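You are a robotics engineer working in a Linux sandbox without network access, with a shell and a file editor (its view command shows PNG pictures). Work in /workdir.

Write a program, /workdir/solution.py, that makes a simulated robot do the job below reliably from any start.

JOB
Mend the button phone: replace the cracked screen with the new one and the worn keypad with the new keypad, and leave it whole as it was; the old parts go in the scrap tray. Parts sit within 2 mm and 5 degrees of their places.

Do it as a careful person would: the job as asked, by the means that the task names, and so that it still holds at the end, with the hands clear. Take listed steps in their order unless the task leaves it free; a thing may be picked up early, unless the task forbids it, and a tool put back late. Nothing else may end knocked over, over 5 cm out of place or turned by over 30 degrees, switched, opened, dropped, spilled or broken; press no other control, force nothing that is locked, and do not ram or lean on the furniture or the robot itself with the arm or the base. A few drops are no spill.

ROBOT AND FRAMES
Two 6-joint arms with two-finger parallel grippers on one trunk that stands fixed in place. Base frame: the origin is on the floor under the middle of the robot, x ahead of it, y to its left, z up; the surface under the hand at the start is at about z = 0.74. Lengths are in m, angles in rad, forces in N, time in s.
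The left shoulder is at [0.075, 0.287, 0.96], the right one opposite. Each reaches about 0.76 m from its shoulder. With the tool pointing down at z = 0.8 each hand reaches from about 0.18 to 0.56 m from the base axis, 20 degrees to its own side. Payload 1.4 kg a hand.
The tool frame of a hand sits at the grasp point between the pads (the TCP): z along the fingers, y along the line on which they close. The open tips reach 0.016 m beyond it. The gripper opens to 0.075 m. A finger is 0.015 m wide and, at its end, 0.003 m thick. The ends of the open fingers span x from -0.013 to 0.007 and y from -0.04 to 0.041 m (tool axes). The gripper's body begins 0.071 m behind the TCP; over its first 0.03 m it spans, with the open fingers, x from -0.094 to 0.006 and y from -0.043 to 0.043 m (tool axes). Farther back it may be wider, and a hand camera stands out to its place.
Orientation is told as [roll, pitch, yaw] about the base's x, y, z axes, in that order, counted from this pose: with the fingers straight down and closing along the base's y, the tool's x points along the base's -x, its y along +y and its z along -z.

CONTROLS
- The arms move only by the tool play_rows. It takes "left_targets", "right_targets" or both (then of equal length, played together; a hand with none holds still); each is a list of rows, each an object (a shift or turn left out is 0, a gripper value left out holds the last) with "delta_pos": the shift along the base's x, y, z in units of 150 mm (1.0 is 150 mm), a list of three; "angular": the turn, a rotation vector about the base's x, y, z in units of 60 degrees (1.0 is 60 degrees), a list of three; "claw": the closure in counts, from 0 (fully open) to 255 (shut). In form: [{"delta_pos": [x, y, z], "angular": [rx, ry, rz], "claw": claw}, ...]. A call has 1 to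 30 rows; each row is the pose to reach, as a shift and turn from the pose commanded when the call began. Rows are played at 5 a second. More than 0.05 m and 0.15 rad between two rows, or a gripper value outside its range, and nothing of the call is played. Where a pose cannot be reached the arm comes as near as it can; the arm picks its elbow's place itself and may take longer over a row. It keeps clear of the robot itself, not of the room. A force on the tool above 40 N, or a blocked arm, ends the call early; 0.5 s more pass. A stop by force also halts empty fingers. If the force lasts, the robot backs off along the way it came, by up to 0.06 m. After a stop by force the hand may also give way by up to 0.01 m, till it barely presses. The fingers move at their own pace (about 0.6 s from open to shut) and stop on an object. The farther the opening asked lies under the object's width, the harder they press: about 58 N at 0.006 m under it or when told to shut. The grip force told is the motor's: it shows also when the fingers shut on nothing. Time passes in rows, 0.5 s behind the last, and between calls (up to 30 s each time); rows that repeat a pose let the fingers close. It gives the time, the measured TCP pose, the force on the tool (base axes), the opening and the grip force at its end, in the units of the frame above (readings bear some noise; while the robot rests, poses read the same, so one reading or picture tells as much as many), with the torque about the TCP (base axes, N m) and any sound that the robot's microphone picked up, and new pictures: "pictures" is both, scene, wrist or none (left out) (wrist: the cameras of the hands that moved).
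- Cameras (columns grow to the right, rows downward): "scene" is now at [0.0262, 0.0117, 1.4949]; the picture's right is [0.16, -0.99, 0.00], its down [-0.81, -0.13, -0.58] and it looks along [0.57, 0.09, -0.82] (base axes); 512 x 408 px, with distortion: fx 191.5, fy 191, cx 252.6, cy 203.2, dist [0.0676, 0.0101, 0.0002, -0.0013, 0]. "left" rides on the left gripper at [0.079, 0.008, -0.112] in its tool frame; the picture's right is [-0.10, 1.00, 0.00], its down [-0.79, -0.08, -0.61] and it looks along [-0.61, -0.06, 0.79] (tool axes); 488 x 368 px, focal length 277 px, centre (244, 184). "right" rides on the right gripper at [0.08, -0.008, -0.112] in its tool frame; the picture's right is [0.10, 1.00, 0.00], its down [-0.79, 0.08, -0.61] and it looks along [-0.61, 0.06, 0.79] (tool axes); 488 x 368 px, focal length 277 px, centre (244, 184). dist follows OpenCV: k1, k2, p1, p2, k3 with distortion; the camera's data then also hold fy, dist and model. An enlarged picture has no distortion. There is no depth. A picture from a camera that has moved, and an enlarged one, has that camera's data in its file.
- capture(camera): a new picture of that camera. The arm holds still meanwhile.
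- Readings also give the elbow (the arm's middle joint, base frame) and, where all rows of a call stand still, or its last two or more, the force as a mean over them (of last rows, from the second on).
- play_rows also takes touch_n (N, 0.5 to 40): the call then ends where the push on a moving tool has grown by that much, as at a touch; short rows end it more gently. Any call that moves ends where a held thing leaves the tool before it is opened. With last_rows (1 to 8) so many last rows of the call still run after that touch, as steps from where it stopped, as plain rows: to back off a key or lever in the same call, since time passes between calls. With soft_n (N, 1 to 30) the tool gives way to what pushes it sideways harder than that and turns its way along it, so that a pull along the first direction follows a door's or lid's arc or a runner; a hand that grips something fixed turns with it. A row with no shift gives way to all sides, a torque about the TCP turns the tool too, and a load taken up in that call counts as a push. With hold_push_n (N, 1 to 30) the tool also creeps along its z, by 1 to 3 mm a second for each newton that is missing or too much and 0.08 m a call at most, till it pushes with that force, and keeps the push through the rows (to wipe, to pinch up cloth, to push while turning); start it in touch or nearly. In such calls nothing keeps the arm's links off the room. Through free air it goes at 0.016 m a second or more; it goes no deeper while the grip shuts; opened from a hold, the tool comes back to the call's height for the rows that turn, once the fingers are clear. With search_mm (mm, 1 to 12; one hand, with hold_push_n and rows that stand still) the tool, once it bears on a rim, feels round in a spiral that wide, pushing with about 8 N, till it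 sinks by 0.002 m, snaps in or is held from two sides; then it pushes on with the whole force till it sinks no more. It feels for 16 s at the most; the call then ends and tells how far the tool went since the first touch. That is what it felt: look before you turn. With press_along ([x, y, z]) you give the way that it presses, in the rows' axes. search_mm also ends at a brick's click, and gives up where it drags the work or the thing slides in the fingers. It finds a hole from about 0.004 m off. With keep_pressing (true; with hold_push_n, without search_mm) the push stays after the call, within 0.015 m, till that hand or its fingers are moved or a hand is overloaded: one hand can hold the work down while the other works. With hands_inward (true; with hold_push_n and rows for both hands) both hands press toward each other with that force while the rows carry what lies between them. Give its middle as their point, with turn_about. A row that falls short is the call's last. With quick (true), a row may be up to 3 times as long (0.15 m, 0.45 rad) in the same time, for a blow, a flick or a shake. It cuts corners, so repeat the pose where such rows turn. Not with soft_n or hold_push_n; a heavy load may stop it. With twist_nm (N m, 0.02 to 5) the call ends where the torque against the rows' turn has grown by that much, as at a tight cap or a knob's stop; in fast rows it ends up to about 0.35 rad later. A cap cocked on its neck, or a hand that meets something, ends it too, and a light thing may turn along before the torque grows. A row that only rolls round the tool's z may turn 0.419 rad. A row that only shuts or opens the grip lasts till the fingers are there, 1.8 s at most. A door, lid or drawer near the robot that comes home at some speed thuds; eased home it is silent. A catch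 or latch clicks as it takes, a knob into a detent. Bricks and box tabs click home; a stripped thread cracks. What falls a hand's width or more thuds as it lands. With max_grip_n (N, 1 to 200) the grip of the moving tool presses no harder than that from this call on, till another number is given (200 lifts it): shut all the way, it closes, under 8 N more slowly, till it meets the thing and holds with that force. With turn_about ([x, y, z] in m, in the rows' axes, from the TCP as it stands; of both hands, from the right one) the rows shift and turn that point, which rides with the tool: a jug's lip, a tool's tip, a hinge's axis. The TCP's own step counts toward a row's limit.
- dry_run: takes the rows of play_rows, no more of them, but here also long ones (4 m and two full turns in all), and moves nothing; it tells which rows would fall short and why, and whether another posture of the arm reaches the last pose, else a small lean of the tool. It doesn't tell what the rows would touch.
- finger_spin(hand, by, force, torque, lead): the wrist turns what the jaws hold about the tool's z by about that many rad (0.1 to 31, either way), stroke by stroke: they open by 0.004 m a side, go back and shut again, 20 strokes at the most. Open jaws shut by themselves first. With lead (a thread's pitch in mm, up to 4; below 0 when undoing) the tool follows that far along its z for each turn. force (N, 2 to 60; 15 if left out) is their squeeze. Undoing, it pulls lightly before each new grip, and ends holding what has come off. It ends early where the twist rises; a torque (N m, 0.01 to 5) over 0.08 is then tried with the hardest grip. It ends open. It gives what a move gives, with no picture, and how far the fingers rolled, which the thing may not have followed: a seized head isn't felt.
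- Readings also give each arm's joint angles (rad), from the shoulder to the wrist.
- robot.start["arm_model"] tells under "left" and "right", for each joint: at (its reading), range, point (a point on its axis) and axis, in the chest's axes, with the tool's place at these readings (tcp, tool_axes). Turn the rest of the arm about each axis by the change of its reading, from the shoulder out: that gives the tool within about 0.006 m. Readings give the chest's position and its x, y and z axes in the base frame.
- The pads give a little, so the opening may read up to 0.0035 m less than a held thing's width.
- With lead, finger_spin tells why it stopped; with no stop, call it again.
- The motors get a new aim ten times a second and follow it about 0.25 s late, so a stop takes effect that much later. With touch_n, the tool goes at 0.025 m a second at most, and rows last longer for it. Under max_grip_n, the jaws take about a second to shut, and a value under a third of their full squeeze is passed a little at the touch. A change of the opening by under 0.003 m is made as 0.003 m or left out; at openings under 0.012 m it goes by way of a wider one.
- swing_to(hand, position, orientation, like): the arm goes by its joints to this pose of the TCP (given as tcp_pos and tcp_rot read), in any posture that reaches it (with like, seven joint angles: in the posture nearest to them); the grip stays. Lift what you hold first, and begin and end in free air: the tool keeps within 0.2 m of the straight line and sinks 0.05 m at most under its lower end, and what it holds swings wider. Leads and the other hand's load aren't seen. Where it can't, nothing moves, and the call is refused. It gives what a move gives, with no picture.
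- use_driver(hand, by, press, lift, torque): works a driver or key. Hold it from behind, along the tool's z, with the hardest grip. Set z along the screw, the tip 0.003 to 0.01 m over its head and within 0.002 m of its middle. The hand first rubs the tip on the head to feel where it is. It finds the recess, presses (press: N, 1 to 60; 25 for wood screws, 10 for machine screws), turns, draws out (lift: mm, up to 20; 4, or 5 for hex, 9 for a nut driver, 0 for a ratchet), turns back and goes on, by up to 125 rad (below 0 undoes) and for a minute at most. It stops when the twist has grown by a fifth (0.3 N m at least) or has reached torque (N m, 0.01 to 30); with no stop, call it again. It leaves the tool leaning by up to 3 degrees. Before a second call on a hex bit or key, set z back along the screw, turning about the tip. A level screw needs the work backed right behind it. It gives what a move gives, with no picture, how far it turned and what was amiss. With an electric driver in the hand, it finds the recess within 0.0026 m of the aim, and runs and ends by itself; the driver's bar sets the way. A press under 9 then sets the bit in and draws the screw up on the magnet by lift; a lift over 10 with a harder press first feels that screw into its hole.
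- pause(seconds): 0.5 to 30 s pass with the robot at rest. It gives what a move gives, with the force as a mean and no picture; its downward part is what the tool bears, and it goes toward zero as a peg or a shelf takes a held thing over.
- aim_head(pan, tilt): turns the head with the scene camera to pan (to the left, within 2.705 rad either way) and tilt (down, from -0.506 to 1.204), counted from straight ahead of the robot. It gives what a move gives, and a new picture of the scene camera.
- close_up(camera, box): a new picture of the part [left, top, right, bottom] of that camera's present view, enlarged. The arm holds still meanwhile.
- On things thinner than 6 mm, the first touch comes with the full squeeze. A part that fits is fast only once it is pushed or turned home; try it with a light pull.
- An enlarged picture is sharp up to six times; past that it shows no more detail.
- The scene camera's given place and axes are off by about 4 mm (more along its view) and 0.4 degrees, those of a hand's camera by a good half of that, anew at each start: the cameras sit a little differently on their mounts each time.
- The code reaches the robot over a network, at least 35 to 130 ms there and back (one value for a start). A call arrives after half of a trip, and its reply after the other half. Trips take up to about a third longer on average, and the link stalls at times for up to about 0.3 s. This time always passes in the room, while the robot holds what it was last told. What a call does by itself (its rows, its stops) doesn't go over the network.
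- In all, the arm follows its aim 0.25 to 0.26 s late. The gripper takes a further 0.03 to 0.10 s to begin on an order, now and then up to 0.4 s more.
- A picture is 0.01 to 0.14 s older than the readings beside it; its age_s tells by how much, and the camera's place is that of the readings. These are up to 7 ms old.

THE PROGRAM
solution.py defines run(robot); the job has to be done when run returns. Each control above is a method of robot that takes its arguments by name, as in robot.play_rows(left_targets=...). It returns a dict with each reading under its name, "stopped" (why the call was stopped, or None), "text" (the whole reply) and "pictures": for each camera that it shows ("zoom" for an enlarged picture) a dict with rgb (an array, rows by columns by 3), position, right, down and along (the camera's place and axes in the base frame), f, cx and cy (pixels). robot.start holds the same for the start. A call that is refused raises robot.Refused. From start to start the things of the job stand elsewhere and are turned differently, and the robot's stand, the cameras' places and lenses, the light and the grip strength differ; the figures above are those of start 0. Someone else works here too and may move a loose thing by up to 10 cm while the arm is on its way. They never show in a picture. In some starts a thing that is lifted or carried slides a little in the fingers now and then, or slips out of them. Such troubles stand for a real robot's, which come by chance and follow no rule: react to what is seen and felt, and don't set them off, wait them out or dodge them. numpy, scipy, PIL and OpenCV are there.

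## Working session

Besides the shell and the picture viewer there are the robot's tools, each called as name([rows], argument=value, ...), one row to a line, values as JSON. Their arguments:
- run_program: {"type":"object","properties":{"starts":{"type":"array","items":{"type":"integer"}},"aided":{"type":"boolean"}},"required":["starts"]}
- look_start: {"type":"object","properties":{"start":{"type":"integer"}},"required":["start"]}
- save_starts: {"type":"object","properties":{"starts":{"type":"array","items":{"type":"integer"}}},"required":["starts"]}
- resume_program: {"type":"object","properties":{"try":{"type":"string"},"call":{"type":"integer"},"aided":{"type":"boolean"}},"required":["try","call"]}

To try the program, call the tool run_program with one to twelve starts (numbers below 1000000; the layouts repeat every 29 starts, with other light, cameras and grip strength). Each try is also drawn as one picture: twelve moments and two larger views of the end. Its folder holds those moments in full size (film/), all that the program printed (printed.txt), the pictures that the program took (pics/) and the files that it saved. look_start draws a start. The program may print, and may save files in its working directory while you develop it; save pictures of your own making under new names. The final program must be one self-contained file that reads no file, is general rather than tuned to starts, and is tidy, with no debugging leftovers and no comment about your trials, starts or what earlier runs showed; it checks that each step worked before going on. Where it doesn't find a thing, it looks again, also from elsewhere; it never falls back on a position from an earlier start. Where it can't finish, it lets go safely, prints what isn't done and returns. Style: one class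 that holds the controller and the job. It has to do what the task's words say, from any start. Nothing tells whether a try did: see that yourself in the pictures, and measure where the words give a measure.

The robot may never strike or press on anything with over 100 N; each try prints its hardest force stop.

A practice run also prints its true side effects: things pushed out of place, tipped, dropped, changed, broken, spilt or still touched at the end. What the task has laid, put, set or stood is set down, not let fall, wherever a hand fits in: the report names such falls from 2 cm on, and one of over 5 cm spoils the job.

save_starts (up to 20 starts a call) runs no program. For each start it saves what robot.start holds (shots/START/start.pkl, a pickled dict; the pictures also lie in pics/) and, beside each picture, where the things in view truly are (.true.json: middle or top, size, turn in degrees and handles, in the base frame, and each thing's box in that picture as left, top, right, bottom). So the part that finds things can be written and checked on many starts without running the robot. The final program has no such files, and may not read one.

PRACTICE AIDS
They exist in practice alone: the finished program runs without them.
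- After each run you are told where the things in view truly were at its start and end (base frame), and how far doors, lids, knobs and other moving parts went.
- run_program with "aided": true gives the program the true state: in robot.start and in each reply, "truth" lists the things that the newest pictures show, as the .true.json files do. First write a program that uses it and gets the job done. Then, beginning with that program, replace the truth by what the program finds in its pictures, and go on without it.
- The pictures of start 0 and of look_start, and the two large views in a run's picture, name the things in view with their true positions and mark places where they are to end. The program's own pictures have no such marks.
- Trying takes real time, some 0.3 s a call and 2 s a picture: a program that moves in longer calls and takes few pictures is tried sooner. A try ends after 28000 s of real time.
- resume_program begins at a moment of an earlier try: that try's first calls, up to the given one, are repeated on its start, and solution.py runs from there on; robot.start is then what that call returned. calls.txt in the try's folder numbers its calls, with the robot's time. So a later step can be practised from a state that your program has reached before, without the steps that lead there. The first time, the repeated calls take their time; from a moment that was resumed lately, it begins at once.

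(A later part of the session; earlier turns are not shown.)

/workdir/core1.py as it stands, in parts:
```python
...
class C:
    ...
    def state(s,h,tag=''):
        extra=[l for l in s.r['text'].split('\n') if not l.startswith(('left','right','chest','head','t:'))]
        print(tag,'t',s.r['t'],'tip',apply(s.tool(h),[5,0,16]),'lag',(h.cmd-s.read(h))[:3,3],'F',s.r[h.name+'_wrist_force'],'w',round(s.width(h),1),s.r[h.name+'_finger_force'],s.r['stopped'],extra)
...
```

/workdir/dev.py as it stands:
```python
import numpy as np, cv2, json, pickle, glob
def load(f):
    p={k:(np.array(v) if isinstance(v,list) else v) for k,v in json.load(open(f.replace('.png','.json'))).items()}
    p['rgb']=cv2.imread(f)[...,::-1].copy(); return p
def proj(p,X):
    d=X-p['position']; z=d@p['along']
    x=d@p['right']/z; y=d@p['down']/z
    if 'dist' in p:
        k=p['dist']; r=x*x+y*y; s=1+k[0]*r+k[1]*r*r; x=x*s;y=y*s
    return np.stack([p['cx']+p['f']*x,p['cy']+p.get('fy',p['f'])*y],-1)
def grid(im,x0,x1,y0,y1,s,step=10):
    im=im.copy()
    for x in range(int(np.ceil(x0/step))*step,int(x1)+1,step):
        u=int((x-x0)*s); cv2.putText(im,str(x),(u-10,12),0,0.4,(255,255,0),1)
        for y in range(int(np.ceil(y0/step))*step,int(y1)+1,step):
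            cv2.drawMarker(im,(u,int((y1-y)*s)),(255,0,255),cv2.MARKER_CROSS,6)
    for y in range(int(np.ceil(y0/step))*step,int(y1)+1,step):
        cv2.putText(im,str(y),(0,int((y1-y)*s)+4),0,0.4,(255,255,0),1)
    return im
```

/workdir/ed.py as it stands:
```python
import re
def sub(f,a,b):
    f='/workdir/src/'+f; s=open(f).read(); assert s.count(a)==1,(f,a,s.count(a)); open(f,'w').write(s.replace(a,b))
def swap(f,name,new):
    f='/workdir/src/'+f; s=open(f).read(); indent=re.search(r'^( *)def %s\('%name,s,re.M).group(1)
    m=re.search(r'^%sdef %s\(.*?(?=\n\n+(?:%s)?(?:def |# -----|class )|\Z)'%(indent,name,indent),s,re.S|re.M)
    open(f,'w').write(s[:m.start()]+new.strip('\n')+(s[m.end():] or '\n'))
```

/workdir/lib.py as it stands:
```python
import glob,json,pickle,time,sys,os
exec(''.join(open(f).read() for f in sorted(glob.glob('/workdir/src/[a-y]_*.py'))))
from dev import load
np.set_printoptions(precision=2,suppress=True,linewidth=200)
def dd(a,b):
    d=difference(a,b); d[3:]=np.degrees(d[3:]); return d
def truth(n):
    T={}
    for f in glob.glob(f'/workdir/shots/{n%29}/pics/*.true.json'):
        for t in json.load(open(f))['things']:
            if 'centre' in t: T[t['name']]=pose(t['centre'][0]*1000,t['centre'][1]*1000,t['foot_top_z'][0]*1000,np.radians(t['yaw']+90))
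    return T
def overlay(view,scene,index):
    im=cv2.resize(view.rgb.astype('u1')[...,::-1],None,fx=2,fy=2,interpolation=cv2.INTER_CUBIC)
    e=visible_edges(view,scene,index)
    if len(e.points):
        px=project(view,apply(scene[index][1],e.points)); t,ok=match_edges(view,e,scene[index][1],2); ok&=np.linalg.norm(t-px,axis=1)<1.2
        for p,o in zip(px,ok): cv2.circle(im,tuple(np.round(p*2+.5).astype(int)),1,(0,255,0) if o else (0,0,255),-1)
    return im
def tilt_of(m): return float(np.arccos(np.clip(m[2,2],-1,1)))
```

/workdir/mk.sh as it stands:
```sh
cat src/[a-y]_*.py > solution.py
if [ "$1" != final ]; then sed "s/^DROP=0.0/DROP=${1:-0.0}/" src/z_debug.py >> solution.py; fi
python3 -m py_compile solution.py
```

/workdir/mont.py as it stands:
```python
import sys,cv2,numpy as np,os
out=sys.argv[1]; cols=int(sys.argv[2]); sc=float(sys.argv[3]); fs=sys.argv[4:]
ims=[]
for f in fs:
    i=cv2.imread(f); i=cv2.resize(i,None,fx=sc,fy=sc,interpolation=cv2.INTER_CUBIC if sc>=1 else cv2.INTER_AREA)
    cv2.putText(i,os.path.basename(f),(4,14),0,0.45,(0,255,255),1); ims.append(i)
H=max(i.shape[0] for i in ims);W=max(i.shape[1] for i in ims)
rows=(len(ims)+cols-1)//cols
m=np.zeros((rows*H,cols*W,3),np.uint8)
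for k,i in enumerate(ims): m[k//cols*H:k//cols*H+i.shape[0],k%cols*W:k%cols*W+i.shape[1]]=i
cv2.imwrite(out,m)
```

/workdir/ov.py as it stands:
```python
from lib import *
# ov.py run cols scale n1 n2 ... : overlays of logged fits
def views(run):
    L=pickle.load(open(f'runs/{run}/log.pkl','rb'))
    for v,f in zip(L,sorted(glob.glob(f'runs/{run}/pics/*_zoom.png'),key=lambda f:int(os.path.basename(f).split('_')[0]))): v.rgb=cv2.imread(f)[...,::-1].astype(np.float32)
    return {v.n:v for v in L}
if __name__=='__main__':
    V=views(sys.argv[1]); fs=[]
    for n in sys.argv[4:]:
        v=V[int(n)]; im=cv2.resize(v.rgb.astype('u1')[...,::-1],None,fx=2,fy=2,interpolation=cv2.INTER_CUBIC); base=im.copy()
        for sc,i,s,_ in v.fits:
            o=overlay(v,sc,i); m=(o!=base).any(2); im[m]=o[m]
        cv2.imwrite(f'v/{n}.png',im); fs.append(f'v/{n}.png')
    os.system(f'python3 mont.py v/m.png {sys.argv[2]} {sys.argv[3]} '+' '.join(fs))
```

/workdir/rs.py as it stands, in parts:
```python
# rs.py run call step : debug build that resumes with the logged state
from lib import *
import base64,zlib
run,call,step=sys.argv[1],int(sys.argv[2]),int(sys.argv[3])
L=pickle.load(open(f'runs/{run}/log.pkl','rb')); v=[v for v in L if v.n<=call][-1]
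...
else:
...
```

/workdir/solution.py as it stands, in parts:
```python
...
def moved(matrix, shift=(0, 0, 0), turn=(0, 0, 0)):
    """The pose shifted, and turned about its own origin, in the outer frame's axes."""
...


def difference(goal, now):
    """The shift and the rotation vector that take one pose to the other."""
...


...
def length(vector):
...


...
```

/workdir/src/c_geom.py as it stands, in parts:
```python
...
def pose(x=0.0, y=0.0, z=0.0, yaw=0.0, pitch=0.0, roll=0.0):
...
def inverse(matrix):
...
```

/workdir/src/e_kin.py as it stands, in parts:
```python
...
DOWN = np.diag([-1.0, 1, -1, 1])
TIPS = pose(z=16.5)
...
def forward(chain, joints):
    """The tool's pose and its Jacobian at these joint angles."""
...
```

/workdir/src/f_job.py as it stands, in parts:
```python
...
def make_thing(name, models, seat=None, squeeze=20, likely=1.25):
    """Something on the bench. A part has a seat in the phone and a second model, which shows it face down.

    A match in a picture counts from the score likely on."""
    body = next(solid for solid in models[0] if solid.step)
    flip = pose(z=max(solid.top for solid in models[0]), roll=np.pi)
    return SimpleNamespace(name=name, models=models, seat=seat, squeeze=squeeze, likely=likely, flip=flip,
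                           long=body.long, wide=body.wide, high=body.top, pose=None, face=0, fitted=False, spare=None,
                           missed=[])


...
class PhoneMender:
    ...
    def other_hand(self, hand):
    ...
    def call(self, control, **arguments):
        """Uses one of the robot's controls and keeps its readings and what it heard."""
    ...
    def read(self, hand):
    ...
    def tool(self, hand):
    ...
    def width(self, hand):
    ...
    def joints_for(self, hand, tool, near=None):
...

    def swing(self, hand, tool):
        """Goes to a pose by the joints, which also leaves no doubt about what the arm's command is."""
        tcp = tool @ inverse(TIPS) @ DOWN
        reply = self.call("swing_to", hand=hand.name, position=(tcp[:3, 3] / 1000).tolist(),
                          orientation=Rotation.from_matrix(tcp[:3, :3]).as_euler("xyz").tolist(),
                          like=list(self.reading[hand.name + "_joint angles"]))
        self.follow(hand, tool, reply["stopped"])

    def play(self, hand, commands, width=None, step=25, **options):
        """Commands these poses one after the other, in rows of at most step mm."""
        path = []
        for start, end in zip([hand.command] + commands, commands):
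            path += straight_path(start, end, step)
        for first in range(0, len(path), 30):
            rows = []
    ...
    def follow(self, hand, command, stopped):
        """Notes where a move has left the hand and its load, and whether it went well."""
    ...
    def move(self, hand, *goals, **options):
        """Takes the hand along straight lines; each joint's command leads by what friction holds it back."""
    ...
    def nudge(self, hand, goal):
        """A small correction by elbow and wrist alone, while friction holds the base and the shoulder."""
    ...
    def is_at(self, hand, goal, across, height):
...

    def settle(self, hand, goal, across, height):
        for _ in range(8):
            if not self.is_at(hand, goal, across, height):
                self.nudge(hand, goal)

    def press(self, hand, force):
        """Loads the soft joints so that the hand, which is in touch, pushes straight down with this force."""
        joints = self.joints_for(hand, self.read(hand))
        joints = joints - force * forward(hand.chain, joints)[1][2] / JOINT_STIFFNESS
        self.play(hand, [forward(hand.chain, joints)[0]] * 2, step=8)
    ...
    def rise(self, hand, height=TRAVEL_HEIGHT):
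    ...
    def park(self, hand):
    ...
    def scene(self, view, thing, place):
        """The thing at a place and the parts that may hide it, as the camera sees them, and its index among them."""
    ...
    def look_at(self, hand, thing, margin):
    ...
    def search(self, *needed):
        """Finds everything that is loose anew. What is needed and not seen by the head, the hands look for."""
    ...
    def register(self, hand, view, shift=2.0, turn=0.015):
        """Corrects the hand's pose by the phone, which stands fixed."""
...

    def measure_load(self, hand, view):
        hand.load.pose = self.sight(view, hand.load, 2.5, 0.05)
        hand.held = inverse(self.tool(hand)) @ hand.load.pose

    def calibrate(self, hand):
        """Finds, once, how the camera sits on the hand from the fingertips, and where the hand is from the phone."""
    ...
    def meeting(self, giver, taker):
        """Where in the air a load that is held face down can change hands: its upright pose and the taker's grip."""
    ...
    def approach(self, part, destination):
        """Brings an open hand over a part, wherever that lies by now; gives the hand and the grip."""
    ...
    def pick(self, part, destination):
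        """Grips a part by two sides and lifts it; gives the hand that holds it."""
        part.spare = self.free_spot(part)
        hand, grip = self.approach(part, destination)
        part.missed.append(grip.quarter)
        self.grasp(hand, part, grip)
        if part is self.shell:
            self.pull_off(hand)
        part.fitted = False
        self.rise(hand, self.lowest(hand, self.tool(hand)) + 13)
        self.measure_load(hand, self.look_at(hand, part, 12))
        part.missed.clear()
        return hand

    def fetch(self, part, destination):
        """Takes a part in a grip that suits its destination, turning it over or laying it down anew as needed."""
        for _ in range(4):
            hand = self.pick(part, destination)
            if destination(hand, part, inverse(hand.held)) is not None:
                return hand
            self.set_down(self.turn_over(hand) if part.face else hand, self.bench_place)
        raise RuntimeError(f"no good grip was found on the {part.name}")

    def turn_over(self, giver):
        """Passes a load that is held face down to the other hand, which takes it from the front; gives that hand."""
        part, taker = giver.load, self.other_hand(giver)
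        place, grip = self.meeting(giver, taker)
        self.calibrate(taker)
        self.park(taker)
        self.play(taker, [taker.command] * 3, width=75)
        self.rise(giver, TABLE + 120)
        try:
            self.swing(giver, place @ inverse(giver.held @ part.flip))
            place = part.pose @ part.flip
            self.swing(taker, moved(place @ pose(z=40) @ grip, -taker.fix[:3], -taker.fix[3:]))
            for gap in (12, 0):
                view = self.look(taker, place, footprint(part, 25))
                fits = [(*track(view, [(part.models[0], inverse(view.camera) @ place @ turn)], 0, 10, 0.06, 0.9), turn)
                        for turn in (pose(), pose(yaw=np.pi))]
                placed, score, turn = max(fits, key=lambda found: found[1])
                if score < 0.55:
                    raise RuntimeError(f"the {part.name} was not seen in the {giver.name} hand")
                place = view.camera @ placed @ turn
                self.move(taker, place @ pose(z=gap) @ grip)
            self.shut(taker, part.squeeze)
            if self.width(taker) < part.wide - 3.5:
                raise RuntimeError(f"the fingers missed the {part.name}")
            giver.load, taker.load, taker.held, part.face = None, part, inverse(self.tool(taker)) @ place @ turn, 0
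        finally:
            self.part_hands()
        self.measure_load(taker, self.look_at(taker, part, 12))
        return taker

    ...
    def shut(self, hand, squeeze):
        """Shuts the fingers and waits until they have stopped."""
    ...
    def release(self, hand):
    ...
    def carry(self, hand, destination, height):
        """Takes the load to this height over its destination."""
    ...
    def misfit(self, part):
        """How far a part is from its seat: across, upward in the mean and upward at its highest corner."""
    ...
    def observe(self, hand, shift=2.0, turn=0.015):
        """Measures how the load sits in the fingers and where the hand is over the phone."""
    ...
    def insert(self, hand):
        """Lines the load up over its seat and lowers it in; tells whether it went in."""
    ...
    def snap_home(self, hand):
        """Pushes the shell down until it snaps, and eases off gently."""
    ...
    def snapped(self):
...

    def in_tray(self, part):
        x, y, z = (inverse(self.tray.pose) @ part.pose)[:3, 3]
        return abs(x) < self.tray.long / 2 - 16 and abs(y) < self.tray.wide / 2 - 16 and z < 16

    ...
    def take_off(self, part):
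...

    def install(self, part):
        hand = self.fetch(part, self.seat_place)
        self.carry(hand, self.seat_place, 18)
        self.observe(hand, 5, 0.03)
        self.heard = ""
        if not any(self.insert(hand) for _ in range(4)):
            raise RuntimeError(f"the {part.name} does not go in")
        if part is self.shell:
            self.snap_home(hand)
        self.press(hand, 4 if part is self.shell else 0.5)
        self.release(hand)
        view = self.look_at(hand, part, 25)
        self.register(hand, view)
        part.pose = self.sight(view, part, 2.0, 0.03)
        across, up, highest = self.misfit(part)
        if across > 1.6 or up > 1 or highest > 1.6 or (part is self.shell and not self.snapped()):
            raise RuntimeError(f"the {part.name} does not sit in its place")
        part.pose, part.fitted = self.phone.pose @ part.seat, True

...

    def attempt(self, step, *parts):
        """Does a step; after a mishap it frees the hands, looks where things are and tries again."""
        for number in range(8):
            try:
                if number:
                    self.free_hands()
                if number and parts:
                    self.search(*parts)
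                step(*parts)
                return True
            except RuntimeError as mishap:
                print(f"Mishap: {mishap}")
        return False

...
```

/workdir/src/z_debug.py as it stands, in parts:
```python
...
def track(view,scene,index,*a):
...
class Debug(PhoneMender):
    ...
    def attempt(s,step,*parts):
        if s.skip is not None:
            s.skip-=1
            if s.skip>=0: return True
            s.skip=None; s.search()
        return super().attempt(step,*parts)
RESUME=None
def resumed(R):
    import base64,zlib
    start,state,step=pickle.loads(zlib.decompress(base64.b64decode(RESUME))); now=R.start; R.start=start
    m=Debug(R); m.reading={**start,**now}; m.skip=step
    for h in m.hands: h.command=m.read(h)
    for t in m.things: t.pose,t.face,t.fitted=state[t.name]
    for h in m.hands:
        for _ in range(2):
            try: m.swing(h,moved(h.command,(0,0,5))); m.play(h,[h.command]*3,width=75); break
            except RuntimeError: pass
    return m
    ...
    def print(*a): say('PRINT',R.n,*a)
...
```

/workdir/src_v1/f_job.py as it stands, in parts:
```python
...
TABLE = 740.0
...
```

View /workdir/v/m.png

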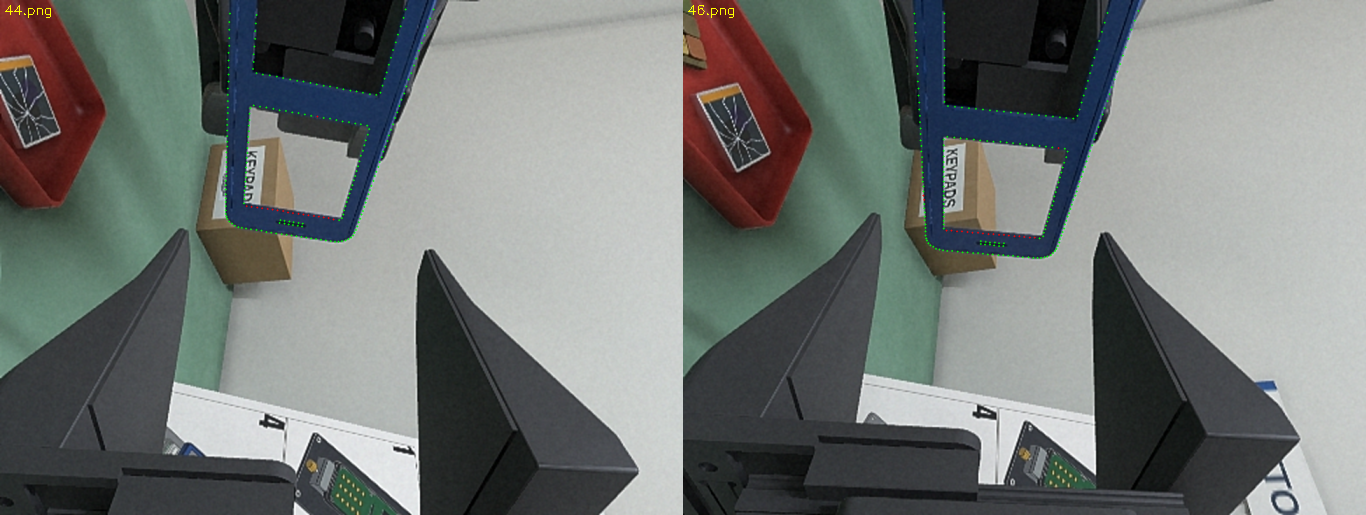

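```bash
cd /workdir && python3 - <<'EOF'
from ed import *
swap('f_job.py','swing','''
    def swing(self, hand, tool):
        """Goes to a pose by the joints, which also leaves no doubt about what the arm's command is."""
        tcp = tool @ inverse(TIPS) @ DOWN
        try:
            reply = self.call("swing_to", hand=hand.name, position=(tcp[:3, 3] / 1000).tolist(),
                              orientation=Rotation.from_matrix(tcp[:3, :3]).as_euler("xyz").tolist(),
                              like=list(self.reading[hand.name + "_joint angles"]))
        except RuntimeError:
            path = np.linspace(self.joints_for(hand, hand.command), self.joints_for(hand, tool), 12)
            self.play(hand, [forward(hand.chain, joints)[0] for joints in path])
        else:
            self.follow(hand, tool, reply["stopped"])
''')
EOF
sed -n '35,39p' runs/026_start31/calls.txt; tail -3 runs/019_start19/calls.txt; ls shots | tr '\n' ' '; python3 rs.py 026_start31 38 1
```

```text
35 46.2 s play_rows
36 50.2 s play_rows
37 51.5 s play_rows
38 53.0 s swing_to
39 54.0 s aim_head
193 232.2 s close_up
194 238.7 s play_rows
195 238.9 s close_up
0 1 10 11 12 13 14 15 16 17 18 19 2 20 21 22 23 24 25 26 27 28 3 31 36 4 5 6 7 8 9 
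```

resume_program(try="026_start31", call=38, aided=true)

```text
start 31: the program ran to its end; ended at 765 s after 586 calls; force stops 0; side effects: none; picture: runs/029_start31/film.png
truly, at the start (base frame, m): new screen middle [0.522, -0.204, 0.756], turned -88.0 degrees; new keypad middle [0.438, -0.206, 0.757], turned -88.0 degrees; front shell middle [0.47, -0.03, 0.77], turned -90.0 degrees; cracked screen middle [0.496, -0.03, 0.769], turned -90.0 degrees; worn keypad middle [0.444, -0.03, 0.77], turned -90.0 degrees; mend scrap top [0.475, 0.17, 0.744], turned -90.0 degrees; press plate middle [0.445, -0.442, 0.756], turned -90.0 degrees; scrap tray middle [0.475, 0.17, 0.752], turned -90.0 degrees; press base middle [0.445, -0.65, 0.767], turned -90.0 degrees; thumb nut middle [0.547, -0.48, 0.747], turned 0.0 degrees; thumb nut middle [0.547, -0.535, 0.747], turned 0.0 degrees; thumb nut middle [0.547, -0.425, 0.747], turned 0.0 degrees; thumb nut middle [0.547, -0.37, 0.747], turned 0.0 degrees; small parts mat middle [0.48, -0.205, 0.746], turned -88.0 degrees
truly, at the end (base frame, m): new screen middle [0.496, -0.03, 0.769], turned -90.0 degrees; new keypad middle [0.444, -0.03, 0.77], turned -90.0 degrees; front shell middle [0.47, -0.03, 0.77], turned -90.0 degrees; cracked screen middle [0.51, 0.171, 0.747], turned -107.0 degrees; worn keypad middle [0.44, 0.17, 0.748], turned -110.0 degrees; mend scrap top [0.475, 0.17, 0.744], turned -90.0 degrees; press plate middle [0.445, -0.442, 0.756], turned -90.0 degrees; thumb nut middle [0.547, -0.425, 0.747], turned 0.0 degrees; thumb nut middle [0.547, -0.37, 0.747], turned 0.0 degrees; thumb nut middle [0.547, -0.48, 0.747], turned 0.0 degrees; small parts mat middle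 [0.48, -0.205, 0.746], turned -88.0 degrees; press base middle [0.445, -0.65, 0.767], turned -90.0 degrees; thumb nut middle [0.547, -0.535, 0.747], turned 0.0 degrees; scrap tray middle [0.475, 0.17, 0.752], turned -90.0 degrees
71 the front shell is not where it was; 180 the front shell is not where it was; 310 the fingers missed the cracked screen; 586 The phone is mended.
```

```bash
cd /workdir && sed -n '1,/PRINT 310/p' runs/029_start31/log.txt | grep -v "spot o.* \(scrap\|parts\|new\)" | cut -c1-140 | awk '!/settle/ || NR%2' | head -90
```

```text
  spot o9 front shell False [0.0, 0.0, 0.0, 0.0]  
  spot o9 front shell True [0.0, 1.64] [-13.7  34.6 -24.5 -46.4  -2.3   1.4] 
GRIP 9 front shell [451.2  -3.2 758.2 -47.0  -1.8   1.3] left [0.0, 0.18, 1.0] z 5.5 open 5 cost 3.1 0s
  sight 12 phone 0.75 [ 1.3 14.1 -0.4  1.9  2.1  0.7]
 calib left 0.86 [ 4.3  2.7  0.3 -0.1 -0.0 -0.0] [ -4.4 -11.0  -0.4  -1.9  -2.1  -0.7]
  sight 15 phone 0.78 [-0.1 -6.4 -5.1 -0.8  1.7  0.1]
  spot 16 front shell True [0.79, 1.3, 0.84, 0.99] [   1.0   -0.5    0.5    0.7 -129.5 -122.6] 
GRIP 16 front shell [ 452.2   -3.7  758.7   -3.6  -70.1 -164.3] left [2.0, 0.18, 0.0] z 5.5 open 5 cost 2.2 0s
  settle [ 0.5  1.8  2.0  0.2 -0.1 -0.0] 0 [ 0.5  1.8  2.0  0.2 -0.1 -0.0]
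  sight 18 front shell 0.72 [-2.7 -2.3 -0.1 -1.0 -2.3  0.8]
  settle [ 3.8  3.8  2.3  1.2  2.2 -0.8] 2 [ 0.4  1.2  0.9 -1.0  1.5 -1.1]
  sight 21 front shell 0.75 [ 1.4  0.4  0.3 -0.1  0.0  0.0]
  settle [ 1.0  1.8  2.7 -0.0  0.1 -0.0] 8 [ 1.3  1.9  2.4 -5.4 -2.0  2.2]
  sight 31 front shell 0.72 [-1.1 -0.4 -1.1 -0.3 -0.6  0.9]
  settle [ 2.5  2.3  3.5 -5.1 -1.5  1.3] 8 [ 2.2  3.5  3.9 -7.3 -2.6  2.9]
  sight 40 front shell 0.73 [ 3.6  0.6 -0.3  0.0  0.8 -1.4]
  settle [-1.6  3.0  4.2 -7.3 -3.3  4.4] 8 [-0.5  4.4  3.6 -6.8 -3.1  4.6]
  sight 49 front shell 0.73 [ 0.9  0.7 -0.5  0.1 -0.1  0.3]
  settle [-1.3  3.7  4.1 -6.9 -3.0  4.3] 8 [-0.9  4.0  3.9 -6.5 -2.9  4.5]
  sight 58 front shell 0.76 [-0.2  0.0 -0.1  0.2 -0.0  0.0]
  settle [ 2.0  1.4  3.5 -0.7 -0.4  0.1] 8 [ 3.8  2.9  4.7 -7.7 -3.8  3.4]
  sight FAIL 71 front shell 0.26
PRINT 71 Mishap: the front shell is not where it was
  spot o76 front shell True [0.0, 1.64] [-23.9   0.1   0.4  -3.5 131.6 121.8] 
GRIP 76 front shell [430.1  -4.6 757.2 -47.0  -1.7   1.2] left [0.0, -0.06, 1.0] z 4.7 open 5 cost 4.6 0s
  sight 79 phone 0.81 [-2.0 -1.6  3.2  0.7  0.0 -0.5]
  spot 80 front shell True [0.98, 1.62] [-1.6 -0.8  0.7 -0.7  0.4  0.5] 
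GRIP 80 front shell [428.6  -5.3 757.9 -47.7  -1.5   1.8] left [0.0, 0.18, 0.0] z 5.5 open 5 cost 4.3 0s
  settle [-0.7  2.5 -0.3  0.0  0.3 -0.3] 2 [-1.4  0.9 -0.1 -1.3  0.2  0.2]
  sight 84 front shell 0.94 [ 1.0  1.3 -3.4 -0.3  0.4 -0.1]
  settle [-2.2  1.9  1.6 -0.3  0.4  0.0] 8 [ 0.9  1.7  1.9 -3.6 -2.5  2.4]
  sight 94 front shell 0.94 [ 0.7 -0.3 -1.0 -0.2  0.1  0.1]
  settle [ 0.2  2.0  2.9 -3.3 -2.5  2.3] 8 [ 0.4  2.4  2.8 -3.3 -2.2  3.0]
  sight 103 front shell 0.94 [-0.1 -0.0 -0.1 -0.0 -0.1 -0.1]
  settle [ 0.5  2.4  2.9 -3.3 -2.1  3.1] 8 [ 0.8  2.9  3.7 -3.9 -2.7  3.2]
  sight 112 front shell 0.93 [ 0.8  0.6  0.3 -0.2  0.1  0.1]
  settle [-0.0  2.3  3.4 -3.7 -2.8  3.1] 8 [-0.3  2.6  2.7 -3.4 -2.5  3.4]
  sight 121 front shell 0.93 [-0.1 -0.2 -0.4  0.2 -0.0 -0.0]
  settle [ 2.8  1.5  2.6 -0.2 -0.7  0.5] 8 [ 2.6  2.0  3.2 -3.9 -2.7  2.7]
  sight 137 front shell 0.98 [-6.4 -1.9  0.0  0.0  0.1  1.5]
  settle [ 9.1  3.9  3.2 -3.8 -2.8  1.1] 8 [ 0.5  3.9  4.0 -6.1 -1.2  1.8]
  sight 146 front shell 0.94 [ 0.7 -0.1  0.3 -0.1 -0.0 -0.0]
  settle [-0.2  4.0  3.7 -6.0 -1.2  1.8] 8 [-0.6  3.4  3.2 -5.6 -0.9  1.8]
  sight 155 front shell 0.94 [-0.8 -0.6 -0.4 -0.0 -0.1 -0.1]
  settle [ 0.2  4.0  3.6 -5.6 -0.8  1.9] 8 [ 0.5  4.8  4.0 -5.8 -1.2  1.8]
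  sight 164 front shell 0.93 [0.8 0.7 0.3 0.1 0.1 0.1]
  settle [-3.3  2.6  2.5 -1.4  1.4 -0.2] 8 [ 0.2  3.3  3.0 -4.0 -1.5  2.2]
  sight FAIL 180 front shell 0.15
PRINT 180 Mishap: the front shell is not where it was
  spot o185 front shell True [0.68, 1.67] [-4.7 -4.4 12.6  6.1  5.0 13.0] 
GRIP 185 front shell [420.6 -10.1 766.0 -41.6  -2.6  17.7] left [0.0, 0.18, 0.0] z 2.9 open 18 cost 2.2 0s
  sight 188 phone 0.69 [ 0.8  2.8 -3.8 -0.3 -0.1  0.3]
  spot 189 front shell True [0.72, 1.48, 0.86, 1.04] [ 1.0 -0.2 -4.8  0.2  0.3  0.1] 
GRIP 189 front shell [421.5 -10.2 761.3 -41.4  -2.3  17.9] left [0.0, 0.18, 0.0] z 2.9 open 10 cost 2.4 0s
  settle [0.9 0.6 0.9 0.2 0.3 0.2] 0 [0.9 0.6 0.9 0.2 0.3 0.2]
  sight 191 front shell 0.95 [ 1.6  1.3 -0.2 -0.4 -0.2  0.4]
  settle [-1.9  2.7 -0.5  0.3  0.4 -0.0] 4 [ 0.0  0.7  0.4 -1.6 -1.0  0.8]
  sight 197 front shell 0.95 [-0.5 -1.7 -0.3 -0.2 -0.1 -0.1]
  settle [ 0.6  2.4  0.7 -1.4 -0.9  0.9] 8 [-1.1  1.6  0.5 -2.7 -1.6  1.0]
  sight 206 front shell 0.91 [ 0.8  0.4 -0.3 -0.1 -0.1  0.2]
  settle [-1.9  1.2  0.9 -2.7 -1.5  0.9] 8 [-1.5  1.2  0.6 -2.3 -1.2  0.9]
  sight 215 front shell 0.95 [-0.5 -0.6 -0.1  0.1  0.1 -0.2]
  settle [-1.0  1.8  0.6 -2.3 -1.2  1.1] 8 [ 0.2  2.0  1.6 -3.0 -1.6  1.3]
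  sight 224 front shell 0.95 [ 0.8  0.9  0.2 -0.3  0.0  0.1]
  settle [ 1.3  1.2  0.8 -0.1 -0.1  0.3] 4 [ 0.3  0.7  0.4 -1.5 -0.4  0.7]
  sight 233 front shell 0.95 [-0.4 -0.8 -0.4  2.5 -1.7  2.0]
  settle [ 0.8  1.5  0.8 -4.0  1.2 -1.3] 8 [ 0.1  1.0  0.1 -4.4  0.7 -1.1]
  sight 242 front shell 0.95 [-0.5 -0.8  0.0  0.4  0.1 -0.1]
  settle [ 0.6  1.8  0.0 -4.7  0.6 -1.0] 8 [ 0.1  2.1  0.0 -4.9  0.7 -1.1]
  sight 251 front shell 0.95 [ 0.5  0.5  0.0 -0.0  0.0 -0.0]
  settle [-0.3  1.5 -0.0 -4.9  0.7 -1.1] 8 [ 0.4  1.0  1.0 -5.1  0.7 -1.0]
  sight 260 front shell 0.96 [ 0.2  0.3  0.0  0.0 -0.0  0.1]
  sight 267 front shell 0.92 [-0.4  0.5  0.1  1.6 -0.1 -0.3]
 picked 267 w 49.3 corner [-5.0 -0.2  2.7] [-5.7 -7.4  1.5]
  press 0 [1.2, 0.4, 1.0] [ 0.2 -0.0  0.3 -0.2 -0.1 -0.0]
  spot 278 front shell True [1.45, 1.45, 1.36, 1.18] [ 1.9 -0.3 -1.1  0.1 -0.3  0.0] 
GRIP 278 cracked screen [494.3 -35.9 766.0   0.0   0.0   0.1] left [0.0, 0.54, 0.0] z 4.4 open 18 cost 0.6 0s
  sight 282 phone 0.94 [ 1.2  3.5  3.4  0.0 -1.6  0.1]
GRIP 282 cracked screen [494.3 -35.9 766.0   0.0   0.0   0.1] left [0.0, 0.54, 0.0] z 4.4 open 18 cost 0.6 0s
  sight 285 phone 0.82 [ 0.6  0.4 -0.4 -0.1 -0.1  0.2]
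  sight 294 phone 0.86 [ 0.3 -0.1 -0.0 -0.0 -0.0  0.0]
  sight 300 phone 0.86 [-0.1  0.3 -0.1  0.1  0.1 -0.1]
  sight 307 phone 0.86 [-0.1 -0.3  0.1 -0.1 -0.0  0.0]
PRINT 310 Mishap: the fingers missed the cracked screen
```

```bash
cd /workdir && cat > t10.py <<'EOF'
from ov import *
import lib,collections,re
R=collections.defaultdict(list)
for run in sorted(os.path.basename(r) for r in glob.glob('runs/02[4-9]*')):
    try: V=views(run)
    except Exception: continue
    for n in map(int,re.findall(r'picked (\d+)',open(f'runs/{run}/log.txt').read())):
        v=V[n]; sc,i,s,p=v.fits[-1]; b=[b for b in sc[i][0] if b.step][0]
        R[b.long,b.colour[0]].append([track(v,[(sc[i][0],sc[i][1]@pose(yaw=y))],0,2.5,0.05,0.72)[1] for y in(0,np.pi)])
for k,x in sorted(R.items()):
    x=np.array(x); print(k,len(x),np.median(x,0),x[:,0].min(),x[:,1].max(),'least margin',np.sort(x[:,0]-x[:,1])[:4])
EOF
python3 t10.py
```

```text
(45.6, 195) 34 [0.97 0.8 ] 0.8588709677419355 0.8509803921568627 least margin [0.13 0.14 0.14 0.14]
(49.85, 115) 17 [0.93 0.61] 0.6428571428571429 0.6690909090909091 least margin [-0.03  0.02  0.26  0.29]
(49.85, 135) 18 [0.83 0.42] 0.7283018867924528 0.4913494809688581 least margin [0.29 0.32 0.34 0.35]
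(117.85, 48) 38 [0.94 0.69] 0.7913669064748201 0.7416107382550335 least margin [0.09 0.16 0.16 0.16]
```

```bash
cd /workdir && python3 - <<'EOF'
from ed import *
swap('f_job.py','sight','''
    def sight(self, view, thing, shift, turn, least=0.5, either_way=False):
        """The pose of a thing in a picture, where it is known within about shift and turn, or but for a half turn."""
        yaws, good = ((0, np.pi), 1.0) if either_way else ((0,), 0.72)
        placed, score = max((track(view, *self.scene(view, thing, thing.pose @ pose(yaw=yaw)), shift, turn, good)
                             for yaw in yaws), key=lambda found: found[1])
        if score < least:
            raise RuntimeError(f"the {thing.name} is not where it was")
        return view.camera @ placed
''')
swap('f_job.py','measure_load','''
    def measure_load(self, hand, view, either_way=False):
        hand.load.pose = self.sight(view, hand.load, 2.5, 0.05, either_way=either_way)
        hand.held = inverse(self.tool(hand)) @ hand.load.pose
''')
sub('f_job.py','''        self.measure_load(hand, self.look_at(hand, part, 12))
        part.missed''','''        self.measure_load(hand, self.look_at(hand, part, 12), either_way=True)
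        part.missed''')
swap('f_job.py','turn_over','''
    def turn_over(self, giver):
        """Passes a load that is held face down to the other hand, which takes it from the front; gives that hand."""
        part, taker = giver.load, self.other_hand(giver)
        place, grip = self.meeting(giver, taker)
        self.calibrate(taker)
        self.park(taker)
        self.play(taker, [taker.command] * 3, width=75)
        self.rise(giver, TABLE + 120)
        self.swing(giver, place @ inverse(giver.held @ part.flip))
        part.pose, part.face = part.pose @ part.flip, 0
        try:
            self.swing(taker, moved(part.pose @ pose(z=40) @ grip, -taker.fix[:3], -taker.fix[3:]))
            for gap in (12, 0):
                part.pose = self.sight(self.look_at(taker, part, 25), part, 10, 0.06, either_way=True)
                turn = pose(yaw=np.pi * (part.pose[:3, 0] @ place[:3, 0] < 0))
                self.move(taker, part.pose @ turn @ pose(z=gap) @ grip)
            self.shut(taker, part.squeeze)
            if self.width(taker) < part.wide - 3.5:
                raise RuntimeError(f"the fingers missed the {part.name}")
            giver.load, taker.load, taker.held = None, part, inverse(self.tool(taker)) @ part.pose
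        finally:
            part.face = int(giver.load is part)
            self.draw_back(taker if part.face else giver)
        self.measure_load(taker, self.look_at(taker, part, 12), either_way=True)
        return taker
''')
swap('f_job.py','part_hands','''
    def draw_back(self, hand):
        """Opens a hand and draws it back from the other one, and takes both out of the way."""
        self.play(hand, [hand.command] * 4 + [hand.command @ pose(z=-45)], width=75)
        self.park(hand)
        self.park(self.other_hand(hand))
''')
swap('f_job.py','settle','''
    def settle(self, hand, goal, across, height):
        """Nudges the hand to a goal, and moves it there afresh if that has turned the wrist too far."""
        for _ in range(8):
            if length(difference(goal, self.tool(hand))[3:]) > 0.05:
                self.move(hand, goal @ pose(z=-1))
            elif not self.is_at(hand, goal, across, height):
                self.nudge(hand, goal)
''')
swap('f_job.py','install','''
    def install(self, part):
        hand = self.fetch(part, self.seat_place)
        self.carry(hand, self.seat_place, 18)
        self.observe(hand, 5, 0.03)
        self.heard = ""
        if not any(self.insert(hand) for _ in range(4)):
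            raise RuntimeError(f"the {part.name} does not go in")
        if part is self.shell:
            self.snap_home(hand)
        self.press(hand, 4 if part is self.shell else 0.5)
        self.release(hand)
        if not self.sits(hand, part):
            raise RuntimeError(f"the {part.name} does not sit in its place")
''')
sub('f_job.py','''    def in_tray(self, part):''','''    def sits(self, hand, part):
        """Looks whether a part under the hand lies in its seat; if so, it counts with the phone from now on."""
        if self.misfit(part)[0] < 10:
            view = self.look_at(hand, part, 25)
            self.register(hand, view)
            part.pose = self.sight(view, part, 2.0, 0.03)
        across, up, highest = self.misfit(part)
        if across < 1.6 and up < 1 and highest < 1.6 and (part is not self.shell or self.snapped()):
            part.pose, part.fitted, part.installed = self.phone.pose @ part.seat, True, True
        return part.fitted

    def in_tray(self, part):''')
sub('f_job.py','''    def attempt(self''','''    def recover(self, part):
        """Finds a part anew after a mishap, and makes sure that the new parts fitted before it are still in."""
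        part.fitted = False
        self.search(part)
        for other in (self.screen, self.keypad):
            if other.installed:
                self.take_off(part)
                other.fitted = False
                if not self.sits(self.approach(other, self.seat_place)[0], other):
                    self.install(other)

    def attempt(self''')
sub('f_job.py','''                    self.search(*parts)
                step''','''                    self.recover(*parts)
                step''')
sub('f_job.py','''fitted=False, spare=None,
                           missed=[])''','''fitted=False,
                           installed=False, spare=None, missed=[])''')
sub('z_debug.py','''        return super().attempt(step,*parts)''','''            if STOP: super().attempt(step,*parts); return False
        return super().attempt(step,*parts)''')
sub('z_debug.py','RESUME=None','RESUME=STOP=None')
sub('z_debug.py','t.pose,t.face,t.fitted=state[t.name]','t.pose,t.face,t.fitted=state[t.name]; t.installed=t.fitted and t.name.startswith("new")')
EOF
cat >> rs.py <<'EOF'
if len(sys.argv)>4: open('solution.py','a').write('STOP=1\n')
EOF
python3 rs.py 019_start19 195 1; python3 tplan.py | tail -1; python3 - <<'EOF'
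from ov import *
V=views('019_start19'); v=V[max(V)]
for n in('cracked screen','worn keypad','new screen','new keypad','front shell'): print(n,*[v.truth[n][k] for k in('centre','yaw','tilt')])
EOF
```

```text
['r 0.24 [336  57]', 'l 0.54 [511 166]', 'l 0.36 [443 167]', 'r 0.36 [496 -32]', 'r 0.18 [444 -32]', 'r 0.24 [470 -32]']
cracked screen [0.432, 0.081, 0.743] 52.0 180
worn keypad [0.491, 0.116, 0.768] -102.0 0
new screen [0.567, -0.138, 0.743] 59.0 180
new keypad [0.435, -0.049, 0.772] -95.0 4
front shell [0.406, 0.02, 0.747] -83.0 7
```

resume_program(try="019_start19", call=194, aided=true)

```text
start 19: the program ran to its end; ended at 870 s after 402 calls; force stops 0; side effects: none; picture: runs/030_start19/film.png
truly, at the start (base frame, m): new screen middle [0.429, -0.141, 0.756], turned -104.0 degrees; new keypad middle [0.348, -0.121, 0.757], turned -104.0 degrees; front shell middle [0.47, -0.03, 0.77], turned -90.0 degrees; cracked screen middle [0.496, -0.03, 0.769], turned -90.0 degrees; worn keypad middle [0.444, -0.03, 0.77], turned -90.0 degrees; mend scrap top [0.475, 0.17, 0.744], turned -90.0 degrees; small parts mat middle [0.388, -0.131, 0.746], turned -104.0 degrees; press plate middle [0.445, -0.442, 0.756], turned -90.0 degrees; scrap tray middle [0.475, 0.17, 0.752], turned -90.0 degrees; thumb nut middle [0.547, -0.37, 0.747], turned 0.0 degrees; thumb nut middle [0.547, -0.425, 0.747], turned 0.0 degrees; thumb nut middle [0.547, -0.48, 0.747], turned 0.0 degrees; leaflet middle [0.701, -0.096, 0.873], turned -90.0 degrees; thumb nut middle [0.547, -0.535, 0.747], turned 0.0 degrees
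truly, at the end (base frame, m): new screen middle [0.496, -0.03, 0.769], turned -90.0 degrees; new keypad middle [0.444, -0.03, 0.77], turned -90.0 degrees; front shell middle [0.47, -0.03, 0.77], turned -90.0 degrees; cracked screen middle [0.507, 0.172, 0.747], turned -106.0 degrees; worn keypad middle [0.443, 0.174, 0.748], turned -108.0 degrees; mend scrap top [0.475, 0.172, 0.744], turned -91.0 degrees; press plate middle [0.445, -0.442, 0.756], turned -90.0 degrees; thumb nut middle [0.547, -0.37, 0.747], turned 0.0 degrees; thumb nut middle [0.547, -0.425, 0.747], turned 0.0 degrees; thumb nut middle [0.547, -0.48, 0.747], turned 0.0 degrees; small parts mat middle [0.388, -0.131, 0.746], turned -104.0 degrees; press base middle [0.445, -0.65, 0.767], turned -90.0 degrees; thumb nut middle [0.547, -0.535, 0.747], turned 0.0 degrees; scrap tray middle [0.475, 0.172, 0.752], turned -91.0 degrees
92 the scrap tray is not where it was; turn; 222 the new screen slipped out of the fingers; 402 The phone is mended.
```

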